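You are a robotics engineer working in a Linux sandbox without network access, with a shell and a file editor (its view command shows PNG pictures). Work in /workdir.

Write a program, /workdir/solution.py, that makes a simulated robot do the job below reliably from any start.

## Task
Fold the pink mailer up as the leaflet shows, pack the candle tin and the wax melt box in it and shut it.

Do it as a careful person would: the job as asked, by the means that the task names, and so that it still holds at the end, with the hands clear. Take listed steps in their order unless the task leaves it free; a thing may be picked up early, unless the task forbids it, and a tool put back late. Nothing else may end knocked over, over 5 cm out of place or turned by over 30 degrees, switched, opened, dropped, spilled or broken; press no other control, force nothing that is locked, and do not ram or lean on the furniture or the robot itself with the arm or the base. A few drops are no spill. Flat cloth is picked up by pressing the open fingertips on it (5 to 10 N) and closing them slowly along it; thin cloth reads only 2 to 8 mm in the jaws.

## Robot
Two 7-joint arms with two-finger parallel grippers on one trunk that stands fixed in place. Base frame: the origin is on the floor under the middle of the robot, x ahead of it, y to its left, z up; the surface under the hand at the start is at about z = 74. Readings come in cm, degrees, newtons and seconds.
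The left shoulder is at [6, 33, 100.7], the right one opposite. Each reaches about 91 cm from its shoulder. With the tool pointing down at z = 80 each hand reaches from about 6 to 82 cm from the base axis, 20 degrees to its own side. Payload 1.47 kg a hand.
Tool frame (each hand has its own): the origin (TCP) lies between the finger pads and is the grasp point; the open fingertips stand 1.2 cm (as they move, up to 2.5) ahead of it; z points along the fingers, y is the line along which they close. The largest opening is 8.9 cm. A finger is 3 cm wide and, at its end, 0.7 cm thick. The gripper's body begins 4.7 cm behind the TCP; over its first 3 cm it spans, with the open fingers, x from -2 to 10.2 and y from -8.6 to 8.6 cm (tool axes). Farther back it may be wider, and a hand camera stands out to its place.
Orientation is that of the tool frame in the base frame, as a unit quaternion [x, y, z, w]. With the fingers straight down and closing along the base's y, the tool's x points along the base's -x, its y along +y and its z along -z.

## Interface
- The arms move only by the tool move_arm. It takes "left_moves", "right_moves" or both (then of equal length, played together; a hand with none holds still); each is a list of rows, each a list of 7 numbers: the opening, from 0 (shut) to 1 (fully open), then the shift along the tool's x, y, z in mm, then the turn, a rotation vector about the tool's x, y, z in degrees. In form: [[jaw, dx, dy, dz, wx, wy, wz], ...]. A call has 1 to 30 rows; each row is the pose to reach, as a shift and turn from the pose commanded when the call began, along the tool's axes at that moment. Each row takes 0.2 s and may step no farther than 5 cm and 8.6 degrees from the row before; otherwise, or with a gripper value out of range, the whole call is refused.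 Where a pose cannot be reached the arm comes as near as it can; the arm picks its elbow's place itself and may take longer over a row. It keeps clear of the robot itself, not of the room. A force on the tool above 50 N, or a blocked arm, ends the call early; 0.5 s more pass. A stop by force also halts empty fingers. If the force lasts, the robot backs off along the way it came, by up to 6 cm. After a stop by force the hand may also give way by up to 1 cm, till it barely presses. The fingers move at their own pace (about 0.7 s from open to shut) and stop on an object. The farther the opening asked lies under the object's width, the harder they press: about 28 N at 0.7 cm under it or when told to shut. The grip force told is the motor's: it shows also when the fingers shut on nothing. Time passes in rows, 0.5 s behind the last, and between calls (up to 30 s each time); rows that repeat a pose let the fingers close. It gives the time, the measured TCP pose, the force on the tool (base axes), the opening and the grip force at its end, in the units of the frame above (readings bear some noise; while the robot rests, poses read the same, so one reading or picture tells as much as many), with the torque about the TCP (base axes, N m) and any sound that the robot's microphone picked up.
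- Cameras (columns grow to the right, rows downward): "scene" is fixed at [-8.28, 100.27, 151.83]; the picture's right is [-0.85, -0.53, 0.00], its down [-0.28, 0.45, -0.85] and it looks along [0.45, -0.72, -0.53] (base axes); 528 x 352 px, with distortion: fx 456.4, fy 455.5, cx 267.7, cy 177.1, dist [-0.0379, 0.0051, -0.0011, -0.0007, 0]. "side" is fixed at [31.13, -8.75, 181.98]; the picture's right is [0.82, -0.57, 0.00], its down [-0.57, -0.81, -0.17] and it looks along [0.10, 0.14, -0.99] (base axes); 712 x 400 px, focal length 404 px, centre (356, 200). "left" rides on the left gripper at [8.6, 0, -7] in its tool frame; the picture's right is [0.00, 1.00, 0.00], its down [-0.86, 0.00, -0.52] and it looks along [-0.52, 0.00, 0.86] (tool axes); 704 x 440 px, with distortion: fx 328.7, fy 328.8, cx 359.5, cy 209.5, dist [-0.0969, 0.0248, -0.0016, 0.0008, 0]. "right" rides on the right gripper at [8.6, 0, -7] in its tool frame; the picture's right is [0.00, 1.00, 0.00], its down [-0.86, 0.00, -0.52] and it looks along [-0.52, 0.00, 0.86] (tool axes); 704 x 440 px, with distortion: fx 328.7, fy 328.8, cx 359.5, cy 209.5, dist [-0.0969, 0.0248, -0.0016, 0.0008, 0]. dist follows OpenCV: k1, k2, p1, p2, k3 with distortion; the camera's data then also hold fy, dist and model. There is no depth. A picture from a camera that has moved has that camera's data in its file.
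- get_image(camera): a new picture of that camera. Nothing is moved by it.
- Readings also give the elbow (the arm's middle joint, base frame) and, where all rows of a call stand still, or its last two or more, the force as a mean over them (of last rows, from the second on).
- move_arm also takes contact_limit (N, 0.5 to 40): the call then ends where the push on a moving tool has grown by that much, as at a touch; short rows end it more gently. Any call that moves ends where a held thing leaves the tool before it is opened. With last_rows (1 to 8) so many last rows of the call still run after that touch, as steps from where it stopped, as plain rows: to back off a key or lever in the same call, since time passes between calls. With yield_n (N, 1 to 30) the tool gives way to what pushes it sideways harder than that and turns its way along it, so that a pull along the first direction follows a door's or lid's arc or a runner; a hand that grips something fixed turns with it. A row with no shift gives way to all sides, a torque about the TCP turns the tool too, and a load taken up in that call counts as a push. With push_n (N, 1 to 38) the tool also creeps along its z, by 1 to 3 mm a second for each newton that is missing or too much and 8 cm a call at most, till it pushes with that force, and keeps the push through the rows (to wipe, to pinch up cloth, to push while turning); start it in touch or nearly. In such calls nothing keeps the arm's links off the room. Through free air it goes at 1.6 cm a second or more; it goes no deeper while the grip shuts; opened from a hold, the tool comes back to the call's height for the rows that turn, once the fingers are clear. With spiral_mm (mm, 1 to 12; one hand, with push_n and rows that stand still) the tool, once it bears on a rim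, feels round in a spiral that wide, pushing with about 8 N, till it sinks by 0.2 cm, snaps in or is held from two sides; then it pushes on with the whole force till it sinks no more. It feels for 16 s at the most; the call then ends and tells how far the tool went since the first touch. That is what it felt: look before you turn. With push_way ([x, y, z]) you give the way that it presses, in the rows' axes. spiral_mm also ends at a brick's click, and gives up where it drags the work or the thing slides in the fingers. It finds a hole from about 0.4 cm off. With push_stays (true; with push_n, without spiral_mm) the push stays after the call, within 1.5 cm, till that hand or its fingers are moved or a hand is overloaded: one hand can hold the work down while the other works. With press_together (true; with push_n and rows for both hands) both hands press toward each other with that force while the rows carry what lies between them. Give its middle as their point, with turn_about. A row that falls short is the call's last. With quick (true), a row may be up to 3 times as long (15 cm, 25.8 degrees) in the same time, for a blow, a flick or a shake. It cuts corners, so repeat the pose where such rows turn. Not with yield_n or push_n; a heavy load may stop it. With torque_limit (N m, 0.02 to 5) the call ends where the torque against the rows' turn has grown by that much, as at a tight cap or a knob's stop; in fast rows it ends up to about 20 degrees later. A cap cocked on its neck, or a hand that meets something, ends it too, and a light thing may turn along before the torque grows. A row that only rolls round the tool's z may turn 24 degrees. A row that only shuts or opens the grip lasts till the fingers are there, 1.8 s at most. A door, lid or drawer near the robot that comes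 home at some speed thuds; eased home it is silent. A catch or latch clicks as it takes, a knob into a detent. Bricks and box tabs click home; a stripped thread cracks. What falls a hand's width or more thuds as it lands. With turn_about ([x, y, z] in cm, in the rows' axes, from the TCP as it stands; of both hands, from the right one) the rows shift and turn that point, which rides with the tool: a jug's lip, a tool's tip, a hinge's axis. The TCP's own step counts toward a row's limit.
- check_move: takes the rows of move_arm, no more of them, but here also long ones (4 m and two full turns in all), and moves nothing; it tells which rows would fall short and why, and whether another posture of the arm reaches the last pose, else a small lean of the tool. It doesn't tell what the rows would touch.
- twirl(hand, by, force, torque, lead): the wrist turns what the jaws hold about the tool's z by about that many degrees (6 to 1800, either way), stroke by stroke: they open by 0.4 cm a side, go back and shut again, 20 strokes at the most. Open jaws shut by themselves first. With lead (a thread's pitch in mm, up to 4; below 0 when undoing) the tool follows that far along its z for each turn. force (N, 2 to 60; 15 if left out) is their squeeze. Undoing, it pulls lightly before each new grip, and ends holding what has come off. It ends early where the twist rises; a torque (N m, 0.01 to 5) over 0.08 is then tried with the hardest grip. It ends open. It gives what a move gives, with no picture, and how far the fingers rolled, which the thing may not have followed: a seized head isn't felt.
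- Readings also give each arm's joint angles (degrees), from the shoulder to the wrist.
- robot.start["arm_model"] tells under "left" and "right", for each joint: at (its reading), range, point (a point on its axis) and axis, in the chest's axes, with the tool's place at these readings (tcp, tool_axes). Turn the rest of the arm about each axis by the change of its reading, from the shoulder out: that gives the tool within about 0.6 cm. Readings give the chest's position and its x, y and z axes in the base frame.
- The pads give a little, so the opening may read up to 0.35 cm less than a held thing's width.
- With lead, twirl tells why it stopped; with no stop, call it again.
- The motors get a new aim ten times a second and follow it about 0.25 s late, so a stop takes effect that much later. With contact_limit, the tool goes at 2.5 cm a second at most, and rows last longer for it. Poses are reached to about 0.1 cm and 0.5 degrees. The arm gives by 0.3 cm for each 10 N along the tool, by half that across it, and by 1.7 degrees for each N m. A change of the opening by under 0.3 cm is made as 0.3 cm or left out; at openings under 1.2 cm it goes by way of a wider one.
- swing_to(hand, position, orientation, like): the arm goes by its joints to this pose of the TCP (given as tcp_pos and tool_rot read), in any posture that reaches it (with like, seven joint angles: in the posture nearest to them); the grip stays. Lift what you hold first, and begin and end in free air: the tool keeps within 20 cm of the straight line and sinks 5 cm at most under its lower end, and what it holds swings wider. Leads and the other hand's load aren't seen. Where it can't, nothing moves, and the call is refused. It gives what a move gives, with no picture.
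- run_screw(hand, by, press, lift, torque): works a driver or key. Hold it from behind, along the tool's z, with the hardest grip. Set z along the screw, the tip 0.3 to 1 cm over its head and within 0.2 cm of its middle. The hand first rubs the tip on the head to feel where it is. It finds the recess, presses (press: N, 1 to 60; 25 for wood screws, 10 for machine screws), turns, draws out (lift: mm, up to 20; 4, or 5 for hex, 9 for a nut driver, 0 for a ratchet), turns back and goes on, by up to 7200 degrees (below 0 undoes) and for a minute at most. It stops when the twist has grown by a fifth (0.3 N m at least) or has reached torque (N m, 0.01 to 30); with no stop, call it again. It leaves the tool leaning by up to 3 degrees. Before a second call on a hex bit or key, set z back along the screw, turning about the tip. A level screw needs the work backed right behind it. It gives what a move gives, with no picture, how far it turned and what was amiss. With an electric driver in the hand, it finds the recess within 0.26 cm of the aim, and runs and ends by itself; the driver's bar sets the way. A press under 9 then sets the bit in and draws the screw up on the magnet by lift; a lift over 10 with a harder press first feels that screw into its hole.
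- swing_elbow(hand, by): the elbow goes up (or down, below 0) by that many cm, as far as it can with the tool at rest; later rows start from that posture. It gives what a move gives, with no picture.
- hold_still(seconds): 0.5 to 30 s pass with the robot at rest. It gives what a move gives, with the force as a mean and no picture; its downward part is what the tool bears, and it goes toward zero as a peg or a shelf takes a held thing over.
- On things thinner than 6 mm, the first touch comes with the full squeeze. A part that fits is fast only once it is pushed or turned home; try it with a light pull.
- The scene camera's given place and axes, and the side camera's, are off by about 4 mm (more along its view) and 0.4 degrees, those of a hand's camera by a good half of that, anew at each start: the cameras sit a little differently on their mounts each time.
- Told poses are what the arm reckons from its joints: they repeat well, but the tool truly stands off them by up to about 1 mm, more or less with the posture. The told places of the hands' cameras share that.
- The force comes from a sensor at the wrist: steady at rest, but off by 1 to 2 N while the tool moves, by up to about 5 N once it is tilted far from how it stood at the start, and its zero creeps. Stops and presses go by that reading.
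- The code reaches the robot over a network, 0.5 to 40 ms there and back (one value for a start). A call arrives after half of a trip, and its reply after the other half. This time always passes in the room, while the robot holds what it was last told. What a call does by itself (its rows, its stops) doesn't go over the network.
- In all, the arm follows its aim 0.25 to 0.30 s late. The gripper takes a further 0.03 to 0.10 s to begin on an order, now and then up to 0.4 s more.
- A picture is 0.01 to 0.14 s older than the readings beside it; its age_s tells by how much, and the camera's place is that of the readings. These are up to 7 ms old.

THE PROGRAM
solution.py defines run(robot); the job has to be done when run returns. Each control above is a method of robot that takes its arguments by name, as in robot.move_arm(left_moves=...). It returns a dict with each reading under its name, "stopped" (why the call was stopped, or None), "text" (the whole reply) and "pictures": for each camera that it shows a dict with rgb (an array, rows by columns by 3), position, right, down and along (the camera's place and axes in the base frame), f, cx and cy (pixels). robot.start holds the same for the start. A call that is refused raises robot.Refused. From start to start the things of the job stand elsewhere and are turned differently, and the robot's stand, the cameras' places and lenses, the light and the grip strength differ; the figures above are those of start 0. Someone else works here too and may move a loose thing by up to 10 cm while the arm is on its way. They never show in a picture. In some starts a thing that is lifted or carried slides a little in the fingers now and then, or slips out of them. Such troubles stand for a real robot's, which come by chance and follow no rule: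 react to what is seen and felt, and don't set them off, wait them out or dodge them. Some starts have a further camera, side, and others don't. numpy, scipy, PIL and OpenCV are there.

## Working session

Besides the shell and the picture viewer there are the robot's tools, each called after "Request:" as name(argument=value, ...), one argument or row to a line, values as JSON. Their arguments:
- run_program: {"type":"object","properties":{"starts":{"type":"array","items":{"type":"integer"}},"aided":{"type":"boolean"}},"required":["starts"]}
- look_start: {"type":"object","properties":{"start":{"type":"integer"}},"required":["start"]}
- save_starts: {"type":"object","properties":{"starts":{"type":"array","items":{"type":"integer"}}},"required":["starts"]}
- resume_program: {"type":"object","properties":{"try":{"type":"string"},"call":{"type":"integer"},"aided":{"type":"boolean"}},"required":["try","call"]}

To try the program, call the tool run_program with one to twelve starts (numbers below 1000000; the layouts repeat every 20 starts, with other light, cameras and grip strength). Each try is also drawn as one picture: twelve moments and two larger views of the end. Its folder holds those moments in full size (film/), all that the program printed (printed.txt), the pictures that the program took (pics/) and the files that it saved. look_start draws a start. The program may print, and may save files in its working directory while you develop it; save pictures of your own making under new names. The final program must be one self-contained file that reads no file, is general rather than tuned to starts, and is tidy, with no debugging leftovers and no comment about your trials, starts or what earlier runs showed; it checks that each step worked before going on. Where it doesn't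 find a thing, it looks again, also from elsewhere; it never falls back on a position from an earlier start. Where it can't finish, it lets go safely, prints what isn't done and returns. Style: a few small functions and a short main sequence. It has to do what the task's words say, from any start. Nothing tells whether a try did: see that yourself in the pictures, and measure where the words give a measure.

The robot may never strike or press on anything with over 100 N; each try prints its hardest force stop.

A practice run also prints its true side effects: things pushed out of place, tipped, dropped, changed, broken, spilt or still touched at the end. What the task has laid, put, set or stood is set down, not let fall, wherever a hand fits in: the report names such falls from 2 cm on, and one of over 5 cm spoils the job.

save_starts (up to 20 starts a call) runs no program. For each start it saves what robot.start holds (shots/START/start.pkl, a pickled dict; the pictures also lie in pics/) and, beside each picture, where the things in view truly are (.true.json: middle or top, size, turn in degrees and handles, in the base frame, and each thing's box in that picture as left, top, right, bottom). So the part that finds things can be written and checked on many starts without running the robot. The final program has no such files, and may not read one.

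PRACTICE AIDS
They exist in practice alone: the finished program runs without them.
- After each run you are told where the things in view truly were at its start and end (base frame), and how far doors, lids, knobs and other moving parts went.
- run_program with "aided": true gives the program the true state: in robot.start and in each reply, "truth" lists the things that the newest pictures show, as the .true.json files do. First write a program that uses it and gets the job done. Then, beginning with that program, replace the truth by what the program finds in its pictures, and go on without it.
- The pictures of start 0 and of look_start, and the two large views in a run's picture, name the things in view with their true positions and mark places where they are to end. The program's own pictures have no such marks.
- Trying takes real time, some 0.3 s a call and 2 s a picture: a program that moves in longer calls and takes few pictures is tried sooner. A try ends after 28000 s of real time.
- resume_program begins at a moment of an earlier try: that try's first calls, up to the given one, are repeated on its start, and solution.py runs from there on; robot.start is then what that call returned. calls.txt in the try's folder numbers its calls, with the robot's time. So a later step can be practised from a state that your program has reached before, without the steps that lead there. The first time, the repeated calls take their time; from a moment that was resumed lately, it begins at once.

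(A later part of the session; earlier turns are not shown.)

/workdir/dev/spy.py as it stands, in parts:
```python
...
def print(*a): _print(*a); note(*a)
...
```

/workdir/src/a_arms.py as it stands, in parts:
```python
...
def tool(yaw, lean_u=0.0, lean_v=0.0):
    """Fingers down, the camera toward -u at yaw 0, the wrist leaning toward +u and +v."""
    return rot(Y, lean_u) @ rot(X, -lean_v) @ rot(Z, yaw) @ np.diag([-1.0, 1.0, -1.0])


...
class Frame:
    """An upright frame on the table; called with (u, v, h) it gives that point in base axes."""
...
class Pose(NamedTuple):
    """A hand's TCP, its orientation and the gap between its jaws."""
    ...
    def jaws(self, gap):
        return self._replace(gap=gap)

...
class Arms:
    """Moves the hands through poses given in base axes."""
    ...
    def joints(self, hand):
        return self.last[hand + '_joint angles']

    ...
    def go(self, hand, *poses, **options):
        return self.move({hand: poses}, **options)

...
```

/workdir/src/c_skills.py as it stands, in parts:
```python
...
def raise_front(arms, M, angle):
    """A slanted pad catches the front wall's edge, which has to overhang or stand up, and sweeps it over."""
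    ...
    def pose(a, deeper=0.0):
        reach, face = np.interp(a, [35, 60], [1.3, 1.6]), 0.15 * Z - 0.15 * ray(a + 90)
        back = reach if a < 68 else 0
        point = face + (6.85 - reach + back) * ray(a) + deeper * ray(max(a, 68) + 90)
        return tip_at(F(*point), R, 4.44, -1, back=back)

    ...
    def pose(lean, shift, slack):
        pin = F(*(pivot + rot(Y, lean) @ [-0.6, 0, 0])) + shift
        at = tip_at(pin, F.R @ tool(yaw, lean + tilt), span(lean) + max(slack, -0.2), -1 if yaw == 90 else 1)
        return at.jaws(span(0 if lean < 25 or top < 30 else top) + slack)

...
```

```bash
cd /workdir && cat src/d_main.py
```

```text
# ---------------------------------------------------------------- looking and checking

PLATFORM = 16.5     # x up to which the robot's own platform reaches
WORK_Y = 12.0       # the mailer is folded here, where both hands reach all of it


def azimuth(hand, point):
    return np.degrees(np.arctan2(point[1] - 33 * SIDE[hand], point[0] - 6))


class Job:
    """What is known of the table, the mailer and the goods."""

    def __init__(self, robot):
        self.arms, self.errors = Arms(robot), {h: np.zeros(6) for h in SIDE}
        self.state = search([View(p) for p in robot.start['pictures'].values()], dict.fromkeys(PANELS, 0.0))
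        self.loose, self.goods, self.edge, self.station = set(), {}, None, None

    @property
    def M(self):
        return Frame(*(self.state[k] for k in PLACE))

    def view(self, hand):
        return View(self.arms.picture(hand), self.errors[hand])

    def lookout(self, hand, yaw):
        """The hand's place above its side of the mailer. At yaw 90 its camera is inward, at 270 outward."""
        s, M = SIDE[hand], self.M
        F = Frame(np.clip(M.x, 37, 47), np.clip(M.y, 5, 16), np.clip(M.yaw, -10, 10))
        return Pose(F(-2, 20 * s, 26), F.R @ tool(yaw * s, 0, 12 * s), OPEN)

    def face(self, **yaws):
        """Turns hands at their lookouts, elbow up."""
        for hand, yaw in yaws.items():
            goal, now = self.lookout(hand, yaw), self.arms.pose[hand]
            if rows_between(now, goal, 3) > 1 or abs(self.arms.joints(hand)[2]) > 25:
                aside = SIDE[hand] * azimuth(hand, goal.p)
                self.arms.swing(hand, goal, [-aside, 5, 0, 120, 0, 60, yaw - aside - 180])

    def withdraw(self):
        """Lifts the hands off the work and brings them to their lookouts."""
        paths = {}
        for hand, now in self.arms.pose.items():
            yaw = SIDE[hand] * np.degrees(np.arctan2(-now.R[0, 1], now.R[1, 1]))
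            paths[hand] = [now.by(max(0, TABLE + 21 - now.p[2]) * Z),
                           self.lookout(hand, np.clip((yaw + 30) % 360 - 30, 30, 290))]
        self.arms.move(paths)

    def let_go(self):
        """Sets down what the right hand carries and opens the jaws that grip something."""
        arms = self.arms
        if arms.grip('right') > 3 and any(abs(arms.opening('right') - good.width) < 0.3 for good in self.goods):
            arms.feel('right', (TABLE + 2 - arms.pose['right'].p[2]) * Z)
        arms.move({h: [arms.pose[h].by(0.5 * Z).jaws(min(OPEN, arms.opening(h) + 1.5 * (arms.grip(h) > 3)))] * 3
                   for h in SIDE})

    def look(self, expected=None):
        """Measures the mailer, with a closer look at what is expected to have changed."""
        self.withdraw()
        self.face(left=270, right=270)
        expected = expected or {}
        self.loose |= set(expected) - set(PLACE)
        self.state = measure([self.view(h) for h in SIDE], self.state, expected, self.loose)

    def until(self, done, step, look, tries=3):
        """Repeats a step until a look shows that it has worked."""
        for _ in range(tries):
            if done():
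                return
            try:
                step()
            except Trouble as trouble:
                print(f'Setback: {trouble}')
                self.let_go()
            look()
        if not done():
            raise Trouble('a step failed again and again')

    def bend(self, least, step, expected, tries=3):
        """Repeats a step, with the mailer at its station, until its creases have the least angle."""
        def at_station():
            self.bring(self.station, 2.2)
            step(self.M)

        self.until(lambda: all(self.state[crease] >= least for crease in expected), at_station,
                   partial(self.look, expected), tries)

    def bring(self, goal, slack):
        """Tows the mailer to goal unless it is about there."""
        def step():
            self.face(right=90)
            tow(self.arms, self.M, self.state['front wall'], goal)

        self.until(lambda: np.linalg.norm(self.M(0, 0) - goal(0, 0)) < slack and abs(self.M.yaw - goal.yaw) < 3 * slack,
                   step, partial(self.look, {'x': goal.x, 'y': goal.y, 'yaw': goal.yaw}))

    def peer(self, good):
        """Looks for a thing inside the box; gives its place in the box's frame or None."""
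        self.face(right=30)
        for v in (0, 3, -3):
            self.arms.go('right', Pose(self.M(-3, v, 22), self.M.R @ tool(0), OPEN))
            found = good.find(self.view('right'), 0.3)
            if found and (np.abs(self.M.local(found(0, 0))) < [5, 8, 1]).all():
                return tuple(self.M.local(found(0, 0))[:2])
        return None

    def seek(self, good):
        """Looks for a thing on the table from one side after the other."""
        self.withdraw()
        for hand in ('right', 'left'):
            for yaw in (30, 150, 270, 90, 210):
                self.face(**{hand: yaw})
                self.goods[good] = good.find(self.view(hand), 0)
                if self.goods[good]:
                    return
        raise Trouble(f'the {good.name} is nowhere to be seen')

    def pick(self, good):
        """Hovers over the thing until it is seen where it was expected, then grips it. Gives its frame."""
        for _ in range(4):
            if not self.goods.get(good):
                self.seek(good)
            F = good.turned(self.goods[good], azimuth('right', self.goods[good](0, 0)) + good.heading)
            self.withdraw()
            self.face(right=max(0, -F.yaw))
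            self.arms.go('right', good.grip(F).by(15 * Z).jaws(OPEN))
            seen = self.goods[good] = good.find(self.view('right'), 0)
            if seen and np.linalg.norm(seen(0, 0) - F(0, 0)) < 3:
                F = good.turned(seen, F.yaw)
                take(self.arms, good, F)
                return F
        raise Trouble(f'the {good.name} is not where it was seen')


# ---------------------------------------------------------------- the steps

def survey(job):
    """Finds the mailer, the table's edge and the goods, and with them how the hand cameras sit."""
    views = []
    for yaw in (30, 150, 270):
        job.face(left=yaw, right=yaw)
        views += [job.view(hand) for hand in ('right', 'left')]
    job.state = refine(views, search(views, job.state), [], list(job.errors.values()))
    if match(views, job.state) < 0.9:
        raise Trouble('no flat mailer is to be seen')
    job.edge = table_edge(views)
    for good in (TIN, WAX):
        job.goods[good] = next(filter(None, (good.find(view, 0) for view in views)), None)
        if not job.goods[good]:
            job.seek(good)


def box_station(job):
    return Frame(max(41.3, job.edge + 6.5), WORK_Y, 0)


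def make_room(job):
    """Moves goods that lie where the hands will fold to beside the lid."""
    M, outline = box_station(job), np.vstack([edge for edge, _ in shape(job.state)])

    def clearance(point):
        u, v, _ = M.local(point)
        return min(max(u - 11.5, -33 - v), max(u - 31, -20 - v))

    def park(good, other):
        def room(spot):
            return min(clearance(spot) - good.radius, np.linalg.norm(spot - job.goods[other](0, 0)) - 10,
                       np.linalg.norm(outline - spot, axis=1).min() - good.radius - 1, 1) - 0.01 * spot[0]

        F = job.pick(good)
        spot = max((M(u, v) for u in np.arange(12, min(job.edge + 42, 66) - M.x) for v in range(-37, -22)), key=room)
        carry(job.arms, good, [F, Frame(*spot[:2], -20)], 3.4)

    def look_for(good):
        job.goods[good] = good.find(job.view('right'), 0)
        if not job.goods[good]:
            job.seek(good)

    for good, other in ((TIN, WAX), (WAX, TIN)):
        job.until(lambda: clearance(job.goods[good](0, 0)) > good.radius - 0.5, partial(park, good, other),
                  partial(look_for, good), tries=4)
    job.look()


def fold_front_wall(job):
    """The flat card offers no grip, so the front wall is first slid out over the table's edge."""
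    least, most = 0.9, min(2.6, job.edge - PLATFORM - 1.9)
    goal = Frame(job.edge + 12.5 - (least + most) / 2, WORK_Y, 0)

    def overhangs():
        M = job.M
        return job.state['front wall'] > 13 or (
            least < job.edge - M(-12.5, -3.2)[0] < most and abs(M.y - goal.y) < 3 and abs(M.yaw) < 4)

    def step():
        job.until(overhangs, lambda: drag(job.arms, job.M, goal), job.look, tries=10)
        job.face(right=90)
        hold(job.arms, 'left', job.M(2.5, 5.5, 0.3), job.M.R @ tool(270, 30), 18)
        raise_front(job.arms, job.M, job.state['front wall'] * (job.state['front wall'] > 13))

    job.until(lambda: job.state['front wall'] > 68, step, partial(job.look, {'front wall': 80}), tries=4)
    x = np.clip(41.3, job.edge + 2, job.edge + 14.5)
    job.station = Frame(x, np.interp(x, [41.3, 42], [WORK_Y, WORK_Y + 5]), np.interp(x, [34.5, 39.5], [-15, 0]))
    job.bring(job.station, 1.0)


def loosen_inner_walls(job):
    """Lifts the inner walls' edges off the table while there is still room to rock the hand."""
    for side, s in SIDE.items():
        def step(M):
            job.face(left=180)
            if side == 'right':
                job.arms.go('right', job.lookout('right', 270).by(-20 * Y))
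            prise(job.arms, 'left', M.sub(0, 16.91 * s, -90 * s), 6.74, 180 + 90 * s)

        job.bend(10, step, {f'{side} inner wall': 17}, tries=5)


def fold_back_wall(job):
    def loosen_tuck(M):
        angle = job.state['tuck flap'] * (job.state['tuck flap'] > 3)
        job.face(left=90)
        prise(job.arms, 'left', M.sub(23.51, 0, 180), 6.24, 270, angle, 45 if angle else 26, 2)

    def step():
        if job.state['back wall'] < 10:
            job.bend(27, loosen_tuck, {'tuck flap': 20}, tries=8)
        job.face(left=90, right=180)
        hold(job.arms, 'right', job.M(2.5, -14.5, 0.3), job.M.R @ tool(180, 0, -30))
        raise_back(job.arms, job.M, job.state['back wall'], job.state['back wall'] + job.state['tuck flap'] - 2)

    job.until(lambda: job.state['back wall'] > 62, step, partial(job.look, {'back wall': 77, 'lid': 0, 'tuck flap': 2}))
    job.station = box_station(job)


def fold_ears(job):
    """The left ears go farther in: their side wall comes last, when the end walls stand upright."""
    for hand, top, rest in (('left', 160, 88), ('right', 140, 77)):
        def step(M):
            s = SIDE[hand]
            job.face(left=90 if hand == 'left' else 270, right=90 if hand == 'right' else 270)
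            hold(job.arms, OTHER[hand], M(0, -4.5 * s, 0.3), M.R @ tool(90 * s, 0, -12 * s))
            for end, name in ((1, 'back'), (-1, 'front')):
                if job.state[f'{hand} {name} ear'] < 60:
                    bend_ear(job.arms, hand, M, end, job.state[name + ' wall'], top)

        job.bend(60, step, {f'{hand} front ear': rest, f'{hand} back ear': rest})


def fold_side_walls(job):
    """While the first wall is rolled over its ears, the other hand pulls the end walls upright."""
    def step(hand, M):
        arms, state, wall = job.arms, job.state, SideWall(job.arms, hand, M)
        job.face(**{hand: 30, OTHER[hand]: 270 if hand == 'right' else 30})
        if hand == 'right':
            hold(arms, 'left', M(0, 5.5, 0.3), M.R @ tool(270, 0, 12))
        else:
            clamp(arms, 'right', M)
        outer = state[hand + ' outer wall']
        if outer > 38:
            wall.catch(outer)
        else:
            wall.lift(outer * (outer > 6), state[hand + ' inner wall'])
        if hand == 'right':
            pull_upright(arms, 'left', M, state['front wall'], state['back wall'])
        wall.roll()
        hidden = {f'{hand} {part}' for part in ('wall top', 'inner wall', 'front ear', 'back ear')}
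        state.update(dict.fromkeys([*hidden, 'front wall', 'back wall'], 90))
        job.loose -= hidden
        wall.lock()
        if hand == 'left':
            arms.go('right', *[arms.pose['right'].jaws(2.7)] * 2)

    for hand in ('right', 'left'):
        job.bend(80, partial(step, hand), {hand + ' outer wall': 90})
    job.state.update({'front wall': 90, 'back wall': 89, 'left outer wall': 90, 'right outer wall': 90})
    job.loose = {'lid', 'tuck flap'}


def pack(job):
    """The fingers only fit in the middle of the box, so the tin goes there first and is pushed aside."""
    inside = {}

    def put(good, u, v):
        F, M = job.pick(good), job.M
        aside = M.sub(-1.7, min(-22, M.local(F(0, 0))[1]), 0)
        carry(job.arms, good, [F, aside, M.sub(min(u, 0.8), v, 0), M.sub(u, v, 0)], 9.5)

    def stow_tin():
        if inside.get(TIN):
            shove(job.arms, job.M, *inside[TIN], 1 if inside[TIN][1] > -0.7 else -1)
        else:
            put(TIN, 2.3, 0.3)

    def check(good):
        job.look()
        inside[good], job.goods[good] = job.peer(good), None

    job.until(lambda: inside.get(TIN) and abs(inside[TIN][1]) > 4.6, stow_tin, partial(check, TIN), tries=7)
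    job.until(lambda: inside.get(WAX), partial(put, WAX, -0.5, -0.6 * np.sign(inside[TIN][1])),
              partial(check, WAX), tries=4)
    job.look()


def fold_lid_flaps(job):
    def tuck(M):
        brace(job.arms, 'left', M)
        bend_tuck(job.arms, 'right', M, job.state['lid'], job.state['tuck flap'])

    def wing(hand, M):
        job.face(right=270 if hand == 'right' else 90)
        seize_front(job.arms, OTHER[hand], M, 90)
        bend_wing(job.arms, hand, M, job.state['lid'])
        release_front(job.arms, OTHER[hand])

    job.bend(42, tuck, {'tuck flap': 56})
    for hand in ('right', 'left'):
        job.bend(85, partial(wing, hand), {hand + ' lid wing': 94})


def shut(job):
    def step():
        brace(job.arms, 'right', job.M)
        shut_lid(job.arms, 'left', job.M, job.state['lid'], job.state['tuck flap'])

    job.bring(job.station, 2.2)
    job.loose = set()
    job.until(lambda: job.state['lid'] > 84, step, partial(job.look, {'lid': 90, 'tuck flap': 90}))


STEPS = {'finding the things': survey, 'making room': make_room, 'the front wall': fold_front_wall,
         'loosening the inner walls': loosen_inner_walls, 'the back wall': fold_back_wall, 'the ears': fold_ears,
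         'the side walls': fold_side_walls, 'packing': pack, 'the wings and the tuck flap': fold_lid_flaps,
         'shutting the lid': shut}


def run(robot):
    job, todo = Job(robot), dict(STEPS)
    try:
        for name, step in STEPS.items():
            step(job)
            del todo[name]
        print('The mailer is folded, packed and shut.')
    except Trouble as trouble:
        print(f'Stopping: {trouble}. Not done: {", ".join(todo)}.')
        with suppress(Trouble):
            job.let_go()
            job.withdraw()
```

```bash
cd /workdir && ls dev && cat dev/spy.py && cat dev/mk.py dev/mx.py && cat dev/x2.py && cat dev/tt.py && cat dev/nt.sh dev/lg.sh && ls runs | tail -30 && ls runs/058_start4
```

```text
dry.py
dry2.py
dry3.py
e1.py
fake.py
geo.py
kin.py
lg.sh
lib0.py
lib1.py
lib2.py
lib3.py
mk.py
mk.sh
mx.py
nt.sh
shots.py
spy.py
stages.py
tt.py
tv.py
vis.py
x1.py
x2.py


# ---- DEBUG
import pickle, time
np.set_printoptions(precision=2, suppress=True, linewidth=200)
LOG, NOTE = open('log.txt', 'w'), open('notes.txt', 'w')
_print = print
def print(*a): _print(*a); note(*a)
def note(*a):
    for f in (LOG, NOTE): _print(f'[{SPY.n}]', *a, file=f, flush=True)
def short(n): return ''.join(w[0] for w in n.split()).upper() if n != 'lid' else 'lid'
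class Spy:
    def __init__(s, r): s.r, s.start, s.Refused, s.n, s.truth, s.t, s.pics = r, r.start, r.Refused, 0, {}, 0, []
    def __getattr__(s, name):
        def call(**kw):
            import traceback
            who = '/'.join(f.name for f in traceback.extract_stack()[:-1] if f.name not in ('f', 'call', '_run_module_as_main', '_run_code', 'run', '_run', '<module>', '<lambda>', 'go', 'move', 'send', 'until', 'step', 'at_station', 'bend'))[-50:]
            r = getattr(s.r, name)(**kw); s.n += 1; s.t = r.get('time', s.t)
            if name == 'get_image':
                s.pics.append((s.n, kw['camera']))
                for t in r.get('truth', []): s.truth[t['name'].replace('pink mailer ', '')] = t
                return r
            s.truth = {}
            odd = ' | '.join(l for l in r['text'].split('\n') if not l.startswith(('time', 'left', 'right', 'chest', 'taken', 'hardest press', 'stops so far')))
            odd = odd.replace("the force on the tool changed by as much as was asked; the commanded pose now lies on the row's line, as far along as the tool got", 'touch').replace("the commanded pose is now the measured one", "")[:170]
            LOG.write(f'{s.n} {name} {who} t={s.t} {odd}\n')
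            for h in SIDE:
                if h + '_moves' in kw or kw.get('hand') == h or name == 'hold_still' or np.linalg.norm(r[h + '_force']) > 3:
                    LOG.write(f'   {h[0]} p={np.array(r[h + "_tcp_pos"])} F={np.array(r.get(h + "_mean force", r[h + "_force"]))} o={r[h + "_opening"]} g={r[h + "_grasp_force"]} q={np.round(r[h + "_joint angles"]).astype(int)}\n')
            if odd and 'touch' not in odd and 'held thing' not in odd: note(who.split('/')[-1], odd)
            LOG.flush()
            return r
        return call
def true_state():
    T = SPY.truth; m = T.get('pink mailer')
    if not m: return {}
    c = np.array(m['centre'][:2]); ys = [m['yaw'] + 90]
    for n, t in T.items():
        if n.endswith('outer wall'): d = (np.array(t['pivot'][:2]) - c) * (1 if n[0] == 'l' else -1); ys.append(np.degrees(np.arctan2(d[1], d[0])) - 90)
    return {'x': c[0], 'y': c[1], 'yaw': np.mean(ys), **{n: t['now'] for n, t in T.items() if 'now' in t}}
LOOKS = []
_look = Job.look
def look(job, expected=None):
    before = dict(job.state); _look(job, expected); T = true_state(); S = job.state
    LOOKS.append(dict(pics=SPY.pics[-2:], before=before, expected=expected or {}, loose=set(job.loose), truth=T, errors=job.errors, got=dict(S))); pickle.dump(LOOKS, open('looks.pkl', 'wb'))
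    if not T: return note('look', ' '.join(f'{short(k) if k not in PLACE else k}={S[k]:.1f}' for k in PLACE + sorted(job.loose)))
    bad = [k for k in T if k in S and abs(S[k] - T[k]) > {'x': 0.6, 'y': 0.6, 'yaw': 3}.get(k, 9)]
    note(f"({T['x']:.1f},{T['y']:.1f},{T['yaw']:.1f}) e({S['x']-T['x']:.1f},{S['y']-T['y']:.1f},{S['yaw']-T['yaw']:.1f})",
         *[f'{short(k)}={T[k]:.0f}/{S[k]:.0f}' for k in PANELS if k in T and (k in (expected or {}) or abs(S[k] - T[k]) > 4)], *(['FIXED', *map(short, bad)] if bad and HELP else []))
    if HELP: S.update({k: T[k] for k in bad})
Job.look = look
def spy_find(good):
    def find(view, floor):
        F = good.find(view, floor); t = SPY.truth.get(good.name)
        if F and t: note(good.name[:3], t['centre'], t.get('yaw'), f"e({F.x - t['centre'][0]:.2f},{F.y - t['centre'][1]:.2f}" + (f",{(F.yaw - t['yaw'] + 90) % 180 - 90:.0f})" if good.symmetry > 1 else ')'))
        elif F or t: note(good.name[:3], 'seen' if F else 'unseen', F and (round(F.x, 1), round(F.y, 1)), t and t['centre'])
        return F
    return good._replace(find=find)
TIN, WAX = spy_find(TIN), spy_find(WAX)
_run = run
def run(robot):
    global SPY
    SPY = Spy(robot); names = list(STEPS)
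    def wrap(k, step):
        def f(job):
            if k == FIRST and SAVED:
                job.errors, job.state, job.loose, job.edge, st, g = pickle.loads(SAVED)
                job.station = st and Frame(*st); job.goods = {good: g.get(good.name) and Frame(*g[good.name]) for good in (TIN, WAX)}
            step(job); fr = lambda F: F and (F.x, F.y, F.yaw)
            pickle.dump((job.errors, job.state, job.loose, job.edge, fr(job.station), {g.name: fr(F) for g, F in job.goods.items()}), open(f'job{k}.pkl', 'wb'))
            note(f'== {k} done t={SPY.t:.0f}', f'edge {job.edge:.2f}' if k == 0 else '')
        return f
    for k, n in enumerate(names):
        if FIRST <= k <= LAST: STEPS[n] = wrap(k, STEPS[n])
        else: del STEPS[n]
    if SAVED: robot.start.setdefault('pictures', {})
    _run(SPY)
"""mk.py [final | LAST [HELP [FIRST run]]]"""
import sys
src = ''.join(open(f'/workdir/src/{n}.py').read() for n in ('a_arms', 'b_eyes', 'c_skills', 'd_main'))
a = sys.argv[1:]
if a[0] != 'final':
    first = int(a[2]) if len(a) > 2 else 0
    saved = open(f'/workdir/runs/{a[3]}/job{first - 1}.pkl', 'rb').read() if first else None
    src += open('/workdir/dev/spy.py').read() + f'FIRST, LAST, HELP, SAVED = {first}, {a[0]}, {a[1] if len(a) > 1 else 1}, {saved!r}\n'
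open('/workdir/solution.py', 'w').write(src)
"""mx.py file: src + an experiment's run()"""
import sys
src = ''.join(open(f'/workdir/src/{n}.py').read() for n in ('a_arms', 'b_eyes', 'c_skills', 'd_main'))
open('/workdir/solution.py', 'w').write(src + '\nnp.set_printoptions(precision=2, suppress=True, linewidth=200)\n' + open(sys.argv[1]).read())
def run(robot):
    arms = Arms(robot); out = open('o.txt', 'w')
    mv = robot.move_arm
    class R:
        Refused = robot.Refused; hold_still = robot.hold_still
        def move_arm(s, **kw):
            print('CHECK', len(kw['right_moves']), robot.check_move(right_moves=kw['right_moves'])['text'][:600], file=out)
            r = mv(**kw); print(r['time'], r['stopped'], r['right_tcp_pos'], r['right_joint angles'], [l for l in r['text'].split('\n') if not re.match(r'(left|right)[_ ]\w+( \w+)?:|chest|time', l)], file=out); return r
    arms.robot = R(); print(arms.pose['right'].p, arms.joints('right'), arms.pose['left'].p, file=out)
    try: raise_front(arms, Frame(31.4, 12.2, -1.0), 0)
    except Trouble as t: print(t, file=out)
import sys; sys.path.insert(0,'/workdir/dev')
from tv import *
import glob, re
def picfile(run, call):
    """picture file of the given get_image call"""
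    calls = [l.split() for l in open(f'/workdir/runs/{run}/calls.txt') if 'get_image' in l]
    k = [int(c[0]) for c in calls].index(call)
    return [f for f in sorted(glob.glob(f'/workdir/runs/{run}/pics/*.png')) if '/000_' not in f][k]
cut -c1-200 /workdir/runs/$1/notes.txt | sed 's/the force on the tool passed its limit at/F>/; s/(the readings are from after the stop);.*//' | grep -v "^\[[0-9]*\] \(can\|wax\)"
# lg.sh run from to
awk -v a=$2 -v b=$3 '/^[0-9]+ /{n=$1} n>=a && n<=b' /workdir/runs/$1/log.txt | sed 's/the force on the tool passed its limit at/F>/; s/(the readings are from after the stop);.*//; s/move_arm //; s/  */ /g; s/\[ /[/g; s@^\([0-9]*\) .*/\([a-z_]*/[a-z_]*\) t=@\1 \2 t=@' | cut -c1-190
046_start19
047_start19
048_start16
049_start19
050_start19
051_start19
052_start19
053_start19
054_start1
054_start11
054_start15
054_start17
054_start18
054_start3
055_start15
055_start17
055_start19
055_start3
056_start0
056_start1
056_start10
056_start15
056_start2
056_start4
056_start5
056_start6
056_start7
056_start8
057_start4
058_start4
calls.txt
film
film.png
o.txt
printed.txt
solution.py
```

```bash
cd /workdir && cat runs/058_start4/printed.txt; cat runs/058_start4/calls.txt | tail -5; sh dev/lg.sh 056_start4 60 100 | head -80; sed -i "s/out = open('o.txt', 'w')/out = open('o.txt', 'w', buffering=1)/" dev/x2.py; python3 dev/mx.py dev/x2.py
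```

```text
65 109.6 s move_arm
66 110.7 s move_arm
67 111.6 s move_arm
68 111.6 s check_move
69 114.5 s move_arm
60 look/withdraw t=100.8 
 l p=[35.43 32.39 99.67] F=[-0.5 0.1 0.3] o=8.88 g=0.1 q=[4 -35 -10 144 7 73 82]
 r p=[34.24 -7.49 99.78] F=[0.1 0.3 0.6] o=8.88 g=0.1 q=[33 -24 4 138 12 60 123]
[62] (31.5,12.1,-0.7) e(-0.1,0.1,-0.3)
63 face/swing t=105.2 
 r p=[34.69 -7.77 99.95] F=[0. 0.2 0.4] o=8.88 g=0.1 q=[38 -24 -2 137 10 60 -57]
64 fold_front_wall/hold t=107.7 
 l p=[35.18 17.69 77.49] F=[-0.2 1.1 0.2] o=0.0 g=15.7 q=[14 16 7 132 9 61 104]
65 bear/feel t=109.6 stopped in row 7 (left hand): touch
 l p=[35.19 17.68 76.6 ] F=[-0.3 1.3 1.7] o=0.0 g=15.9 q=[14 17 7 132 9 60 104]
66 press/bear t=110.7 
 l p=[35.17 17.68 76.47] F=[-3.74 2.78 15.18] o=0.0 g=15.8 q=[14 18 7 132 9 60 104]
67 hold/press t=111.6 
 l p=[35.15 17.69 76.48] F=[0.1 -0.6 15.5] o=0.0 g=16.1 q=[14 17 7 132 9 59 104]
68 fold_front_wall/raise_front t=114.5 
 l p=[35.15 17.69 76.48] F=[0. -0.9 15.3] o=0.0 g=16.0 q=[14 17 7 132 9 59 104]
 r p=[19.54 9.24 77.31] F=[-0.2 0.1 0. ] o=4.44 g=0.0 q=[40 20 39 134 -57 42 36]
[68] Setback: the right hand fell short
69 fold_front_wall/let_go t=115.7 
 l p=[34.99 17.83 76.51] F=[1.32 0.17 4.47] o=1.56 g=0.0 q=[14 17 7 133 10 59 103]
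 r p=[19.56 9.23 77.84] F=[-0.03 -0.05 0.15] o=4.44 g=0.0 q=[40 19 39 134 -56 42 35]
70 look/withdraw t=119.2 
 l p=[35.21 32.28 99.97] F=[-0.09 0.48 -0.14] o=8.83 g=0.0 q=[3 -37 -9 144 7 73 82]
 r p=[34.7 -7.83 100.01] F=[-0.05 -0.16 0.51] o=8.88 g=0.0 q=[35 -24 1 137 12 60 -57]
71 face/swing t=123.4 
 r p=[34.68 -7.8 100.02] F=[-0.1 0. 0.3] o=8.88 g=0.0 q=[36 -24 0 137 11 60 122]
[73] (31.3,12.2,-0.7) e(-0.1,0.1,-0.2)
74 face/swing t=127.8 
 r p=[34.67 -7.64 99.98] F=[0. 0.3 0.4] o=8.88 g=0.0 q=[39 -24 -2 137 10 60 -57]
75 fold_front_wall/hold t=130.2 
 l p=[35.03 17.77 77.49] F=[-0.7 1. 0.3] o=0.0 g=16.6 q=[13 16 8 133 9 61 104]
76 bear/feel t=132.1 stopped in row 7 (left hand): touch
 l p=[35.09 17.81 76.61] F=[-0.2 0.9 1.7] o=0.0 g=17.3 q=[13 17 8 132 9 59 104]
77 press/bear t=133.2 
 l p=[35.1 17.8 76.48] F=[-2.38 2.05 13.78] o=0.0 g=16.9 q=[13 17 8 132 9 59 104]
78 hold/press t=134.1 
 l p=[35.1 17.8 76.46] F=[-1.7 -0.2 18.6] o=0.0 g=17.6 q=[13 17 8 133 9 59 104]
79 fold_front_wall/raise_front t=137.1 
 l p=[35.1 17.81 76.46] F=[-1.8 -0.3 18.9] o=0.0 g=17.3 q=[13 17 8 133 9 59 104]
 r p=[19.34 9.33 77.26] F=[0.2 0.1 0.1] o=4.39 g=0.1 q=[42 20 38 134 -57 41 36]
[79] Setback: the right hand fell short
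80 fold_front_wall/let_go t=138.2 
 l p=[34.98 17.9 76.41] F=[0.68 0.29 4.99] o=1.56 g=0.1 q=[13 17 8 133 9 59 104]
 r p=[19.39 9.34 77.79] F=[-0.03 0.09 0.07] o=4.39 g=0.0 q=[41 19 38 134 -56 41 35]
81 look/withdraw t=141.7 
 l p=[35.22 32.35 99.91] F=[-0.11 0.59 0.01] o=8.88 g=0.0 q=[2 -36 -8 144 8 73 82]
 r p=[34.67 -7.59 100.12] F=[0.12 -0.12 0.51] o=8.88 g=0.1 q=[36 -24 1 137 11 60 -57]
82 face/swing t=145.9 
 r p=[34.64 -7.67 99.99] F=[-0.3 -0.1 0.3] o=8.88 g=0.0 q=[36 -24 0 137 11 60 123]
[84] (31.2,12.3,-0.7) e(-0.1,0.1,-0.1)
85 face/swing t=150.4 
 r p=[34.75 -7.55 100.05] F=[0. 0.1 0.3] o=8.88 g=0.0 q=[38 -24 -1 137 10 60 -57]
86 fold_front_wall/hold t=152.7 
 l p=[34.81 17.84 77.45] F=[-0.3 0.4 0. ] o=0.0 g=17.6 q=[12 15 9 133 9 60 104]
87 bear/feel t=154.6 stopped in row 7 (left hand): touch
 l p=[34.87 17.8 76.6 ] F=[-0.4 1.2 1.9] o=0.0 g=16.3 q=[12 16 9 133 9 59 104]
88 press/bear t=155.7 
 l p=[34.88 17.83 76.47] F=[-3.72 2.59 14.9 ] o=0.0 g=16.5 q=[12 17 9 133 9 59 104]
89 hold/press t=156.6 
 l p=[34.87 17.84 76.47] F=[-1.1 -0.8 15.5] o=0.0 g=16.4 q=[12 17 9 134 9 58 104]
90 fold_front_wall/raise_front t=159.5 
 l p=[34.87 17.84 76.47] F=[-1.3 -0.8 15.7] o=0.0 g=16.7 q=[12 17 9 134 9 58 104]
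 r p=[19.25 9.43 77.26] F=[0.1 0. 0.2] o=4.44 g=0.0 q=[41 20 39 133 -58 41 36]
[90] Setback: the right hand fell short
91 fold_front_wall/let_go t=160.7 
 l p=[34.67 17.98 76.52] F=[0.97 0.13 4.22] o=1.56 g=0.0 q=[12 17 9 134 9 59 104]
 r p=[19.25 9.41 77.8 ] F=[-0.01 0.08 0.05] o=4.44 g=0.1 q=[40 19 39 134 -56 42 35]
92 look/withdraw t=164.2 
 l p=[35.26 32.53 100. ] F=[0.29 0.47 -0.02] o=8.88 g=0.1 q=[1 -36 -8 144 8 74 81]
 r p=[34.67 -7.67 100.03] F=[0.08 -0.22 0.54] o=8.83 g=0.0 q=[35 -24 2 137 12 60 -57]
93 face/swing t=168.4 
 r p=[34.73 -7.57 99.99] F=[-0.2 0. 0.4] o=8.83 g=0.0 q=[36 -24 0 137 11 60 122]
[95] (31.0,12.4,-0.7) e(-0.1,0.1,-0.1)
96 fold_front_wall/drag t=170.8 
 l p=[40.04 23.92 77.07] F=[-0.3 0.1 -0.2] o=0.0 g=16.3 q=[4 2 11 153 0 24 105]
 r p=[39.74 0.95 77.2 ] F=[-0.4 0.2 0.6] o=0.0 g=18.1 q=[39 20 6 127 -4 33 138]
97 fold_front_wall/drag t=171.9 
 l p=[40.06 23.92 76.71] F=[-1.93 0.01 5.4 ] o=0.0 g=16.2 q=[4 3 11 153 -1 23 105]
 r p=[39.72 0.96 76.73] F=[-1.25 -1.31 4.06] o=0.0 g=16.4 q=[39 21 6 127 -4 32 138]
98 fold_front_wall/drag t=173.2 
```

Request:
resume_program(
  try="056_start4",
  call=67,
)

```text
start 4: the program ran to its end; ended at 115 s after 2 calls; force stops 0; side effects: mailer is still touched; picture: runs/059_start4/film.png
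truly, at the start (base frame, cm): pink mailer middle [39.5, 19.5, 74.1], turned -118.0 degrees; candle tin middle [46.0, -11.5, 75.3], turned 74.0 degrees; pink mailer inside top [39.8, 19.3, 74.3], turned -118.0 degrees; wax melt box middle [53.5, -22.2, 75.0], turned -32.0 degrees; pink mailer front wall middle [31.5, 23.7, 74.1], turned to 0.0 degrees (shut 90.0, open 0.0); pink mailer left outer wall middle [45.5, 30.8, 74.1], turned to -0.0 degrees (shut 90.0, open 0.0); pink mailer back wall middle [47.5, 15.2, 74.1], turned to -0.0 degrees (shut 90.0, open 0.0); pink mailer left front ear middle [36.9, 33.8, 74.1], turned to -0.0 degrees (shut 90.0, open 0.0); pink mailer left back ear middle [52.8, 25.5, 74.1], turned to 0.0 degrees (shut 90.0, open 0.0); pink mailer right inner wall middle [30.0, 1.5, 74.1], turned to 0.0 degrees (shut 90.0, open 0.0); pink mailer left wall top middle [47.2, 34.1, 74.1], turned to 0.0 degrees (shut 90.0, open 0.0); pink mailer right back ear middle [42.0, 5.1, 74.1], turned to 0.0 degrees (shut 90.0, open 0.0); pink mailer right wall top middle [31.7, 4.8, 74.1], turned to 0.0 degrees (shut 90.0, open 0.0); pink mailer right lid wing middle [50.4, 1.5, 74.1], turned to 0.0 degrees (shut 90.0, open 0.0); pink mailer right outer wall middle [33.5, 8.1, 74.1], turned to -0.0 degrees (shut 90.0, open 0.0); pink mailer right front ear middle [26.2, 13.5, 74.1], turned to -0.0 degrees (shut 90.0, open 0.0)
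truly, at the end (base frame, cm): pink mailer middle [31.5, 12.1, 74.1], turned -91.0 degrees; candle tin middle [58.5, -12.0, 75.3], turned 115.0 degrees; pink mailer inside top [31.9, 12.1, 74.3], turned -91.0 degrees; wax melt box middle [58.3, -25.0, 75.0], turned -20.0 degrees; pink mailer front wall middle [22.4, 12.2, 74.2], turned to 0.0 degrees (shut 90.0, open 0.0); pink mailer back wall middle [40.6, 12.0, 74.1], turned to 0.0 degrees (shut 90.0, open 0.0); pink mailer left back ear middle [40.6, 23.5, 74.1], turned to 0.0 degrees (shut 90.0, open 0.0); pink mailer left outer wall middle [31.7, 24.9, 74.1], turned to 0.0 degrees (shut 90.0, open 0.0); pink mailer right front ear middle [22.4, 0.7, 74.2], turned to 0.0 degrees (shut 90.0, open 0.0); pink mailer left wall top middle [31.7, 28.7, 74.2], turned to 0.1 degrees (shut 90.0, open 0.0); pink mailer left front ear middle [22.7, 23.7, 74.2], turned to 0.0 degrees (shut 90.0, open 0.0); pink mailer left inner wall middle [31.8, 32.4, 74.2], turned to 0.0 degrees (shut 90.0, open 0.0); pink mailer left lid wing middle [49.7, 22.6, 74.2], turned to 0.1 degrees (shut 90.0, open 0.0); pink mailer right outer wall middle [31.3, -0.7, 74.2], turned to 0.0 degrees (shut 90.0, open 0.0); pink mailer lid middle [49.5, 11.8, 74.2], turned to 0.0 degrees (shut 90.0, open 0.0); pink mailer right back ear middle [40.3, 0.5, 74.2], turned to 0.0 degrees (shut 90.0, open 0.0)
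truly, parts that move: pink mailer front wall turns from 90 (shut) to 0 (open) degrees: 0 at the start, 0 to 0 on the way, 0 at the end; pink mailer left outer wall turns from 90 (shut) to 0 (open) degrees: -0 at the start, -0 to -0 on the way, 0 at the end; pink mailer back wall turns from 90 (shut) to 0 (open) degrees: -0 at the start, -0 to -0 on the way, 0 at the end; pink mailer left front ear turns from 90 (shut) to 0 (open) degrees: -0 at the start, -0 to -0 on the way, 0 at the end; pink mailer left back ear turns from 90 (shut) to 0 (open) degrees: 0 at the start, 0 to 0 on the way, 0 at the end; pink mailer right inner wall turns from 90 (shut) to 0 (open) degrees: 0 at the start, 0 to 0 on the way, 0 at the end; pink mailer left wall top turns from 90 (shut) to 0 (open) degrees: 0 at the start, 0 to 0.1 on the way, 0.1 at the end; pink mailer right back ear turns from 90 (shut) to 0 (open) degrees: 0 at the start, 0 to 0 on the way, 0 at the end
```

```bash
cd /workdir && cat runs/059_start4/o.txt; sh dev/lg.sh 056_start4 100 125
```

```text
[34.62 -7.78 99.98] [38.5, -24.1, -2.0, 137.2, 10.1, 59.9, -56.6] [35.15 17.69 76.48]
CHECK 30 right hand would fall short: row 12, 13, 14, 15 (row 12: the arm would meet the robot's body; short by 1.9 cm and 0.0 degrees; another posture of the arm reaches the last pose)
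114.5 None [19.55, 9.23, 77.28] [40.7, 19.9, 38.4, 133.7, -57.7, 41.2, 36.3] ["right hand out of reach, approached as far as the arm can: row 12 (row 12: the arm would meet the robot's body; short by 1.7 cm and 0.0 degrees)", "right joints allow a turn about the tool's z of: [140.0, -220.0]"]
the right hand fell short
102 face/swing t=180.4 
 r p=[34.97 -7.98 99.96] F=[0. 0.3 0.4] o=8.88 g=0.1 q=[35 -24 1 137 11 60 -59]
103 fold_front_wall/hold t=182.7 
 l p=[35.02 17.53 77.44] F=[-0.2 0.6 -0.1] o=0.0 g=16.4 q=[11 16 11 132 9 60 106]
104 bear/feel t=184.5 stopped in row 7 (left hand): touch
 l p=[35.03 17.47 76.6 ] F=[-0.3 1.1 1.8] o=0.0 g=16.2 q=[11 17 11 133 9 59 106]
105 press/bear t=185.7 
 l p=[35.03 17.48 76.48] F=[-3.8 2.56 14.74] o=0.0 g=16.3 q=[11 18 11 132 9 59 106]
106 hold/press t=186.6 
 l p=[35.01 17.49 76.48] F=[0.5 -1.2 15.2] o=0.0 g=15.7 q=[11 17 11 133 9 58 105]
107 fold_front_wall/raise_front t=193.1 
 l p=[35.05 17.49 76.48] F=[0.6 -1.4 15.6] o=0.0 g=16.0 q=[11 17 11 133 9 58 105]
 r p=[29.3 8.89 81.89] F=[-2.5 1.6 2.6] o=4.44 g=0.7 q=[26 16 42 131 -52 40 17]
108 fold_front_wall/raise_front t=194.4 
 l p=[35.05 17.49 76.48] F=[0.9 -1.3 15.2] o=0.0 g=16.4 q=[11 17 11 133 9 58 105]
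 r p=[30.72 8.9 80.81] F=[-2.6 -0.7 4.8] o=4.44 g=1.0 q=[26 19 40 129 -55 39 18]
109 raise_front/wait t=201.9 
 l p=[35.05 17.5 76.48] F=[0.9 -1.26 15.22] o=0.0 g=15.8 q=[11 17 11 133 9 58 105]
 r p=[30.75 8.9 80.79] F=[-2.23 -0.46 4.71] o=4.44 g=0.8 q=[26 19 40 129 -55 39 18]
110 fold_front_wall/raise_front t=203.9 
 l p=[35.05 17.5 76.48] F=[0.9 -1.1 15.3] o=0.0 g=16.0 q=[11 17 11 133 9 58 105]
 r p=[24.82 8.77 82.08] F=[0.5 0.2 0. ] o=4.39 g=0.1 q=[28 13 44 134 -50 41 21]
111 look/withdraw t=207.2 
 l p=[34.95 32.08 99.97] F=[0.08 0.51 0.24] o=8.88 g=0.1 q=[0 -37 -6 144 9 74 83]
 r p=[34.98 -7.97 99.99] F=[-0.19 -0.43 0.48] o=8.88 g=0.1 q=[28 -24 6 137 14 61 -62]
112 face/swing t=211.5 
 r p=[35. -8.03 100.05] F=[0.1 0.3 0.6] o=8.88 g=0.0 q=[35 -24 0 137 12 60 120]
[114] (31.4,11.9,0.9) e(-0.1,0.1,-0.2)
115 face/swing t=216.0 
 r p=[35.27 -8.07 100. ] F=[-0.1 0.2 0.7] o=8.88 g=0.1 q=[37 -23 -1 136 11 60 -60]
116 tow/seize_front t=219.7 
 r p=[24.38 8.68 80.78] F=[0.14 0.18 0.49] o=0.29 g=19.2 q=[41 12 28 134 -28 35 0]
117 bring/tow t=220.8 
 r p=[26.78 10.63 80.78] F=[-0.1 -0.1 0.1] o=0.29 g=19.1 q=[44 18 24 125 -28 41 14]
118 tow/release_front t=223.1 
 r p=[23.01 10.92 88.14] F=[-0.2 0.2 -0.3] o=3.0 g=0.1 q=[44 7 30 124 -18 51 10]
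119 look/withdraw t=225.7 
 l p=[34.76 32.03 99.94] F=[0.21 0.02 -0.18] o=8.88 g=0.1 q=[0 -38 -6 145 9 74 84]
 r p=[35.25 -8.05 99.92] F=[-0.02 -0.22 0.37] o=8.88 g=0.0 q=[34 -23 1 136 12 60 -46]
120 face/swing t=230.4 
 r p=[35.27 -8.06 100.02] F=[-0.3 0.2 0.2] o=8.88 g=0.1 q=[34 -23 1 136 12 60 119]
[122] (34.2,11.9,-15.0) e(-0.0,0.1,-0.1)
[122] == 2 done t=230 
123 face/swing t=233.3 
 l p=[38.53 32.04 100.01] F=[0.1 0.4 0.3] o=8.88 g=0.0 q=[-4 -27 -2 137 11 74 -19]
124 loosen_inner_walls/prise t=235.6 
 l p=[39.55 31.83 76.69] F=[0. 0.2 0.2] o=7.2 g=0.1 q=[-3 1 5 156 5 23 -18]
125 prise/feel t=237.3 stopped in row 6 (left hand): touch
 l p=[39.57 31.84 75.98] F=[-0.1 0.6 1.1] o=7.2 g=0.2 q=[-3 2 5 156 5 22 -18]
```

```bash
cd /workdir && cat > dev/x2.py <<'EOF'
def run(robot):
    arms = Arms(robot); out = open('o.txt', 'w', buffering=1)
    class Stop(Exception): pass
    class R:
        Refused = robot.Refused; hold_still = robot.hold_still
        def move_arm(s, **kw):
            print(s.tag, robot.check_move(right_moves=kw['right_moves'])['text'][:150].replace('\n', ' '), file=out)
            raise Stop
    fake = R()
    def scan(tag):
        arms.robot = fake
        for x, y, yaw in [(31.4,12.2,-1),(31.4,12.2,0),(31.24,12,0),(31.24,12,2),(31.8,12.2,-1),(31.0,12.2,0),(30.6,12.2,0),(31.4,9,-1),(31.4,15,-1),(33,12,0),(36,12,0)]:
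            fake.tag = (tag, x, y, yaw)
            try: raise_front(arms, Frame(x, y, yaw), 0)
            except Stop: pass
        arms.robot = robot
    scan('open')
    arms.go('right', *[arms.pose['right'].jaws(4.44)] * 2)
    scan('half')
    arms.go('right', Pose(np.array([22, 9, 86.]), tool(270, -22), 4.44))
    print(arms.joints('right'), file=out)
    scan('near')
EOF
python3 dev/mx.py dev/x2.py
```

```text
(no output)
```

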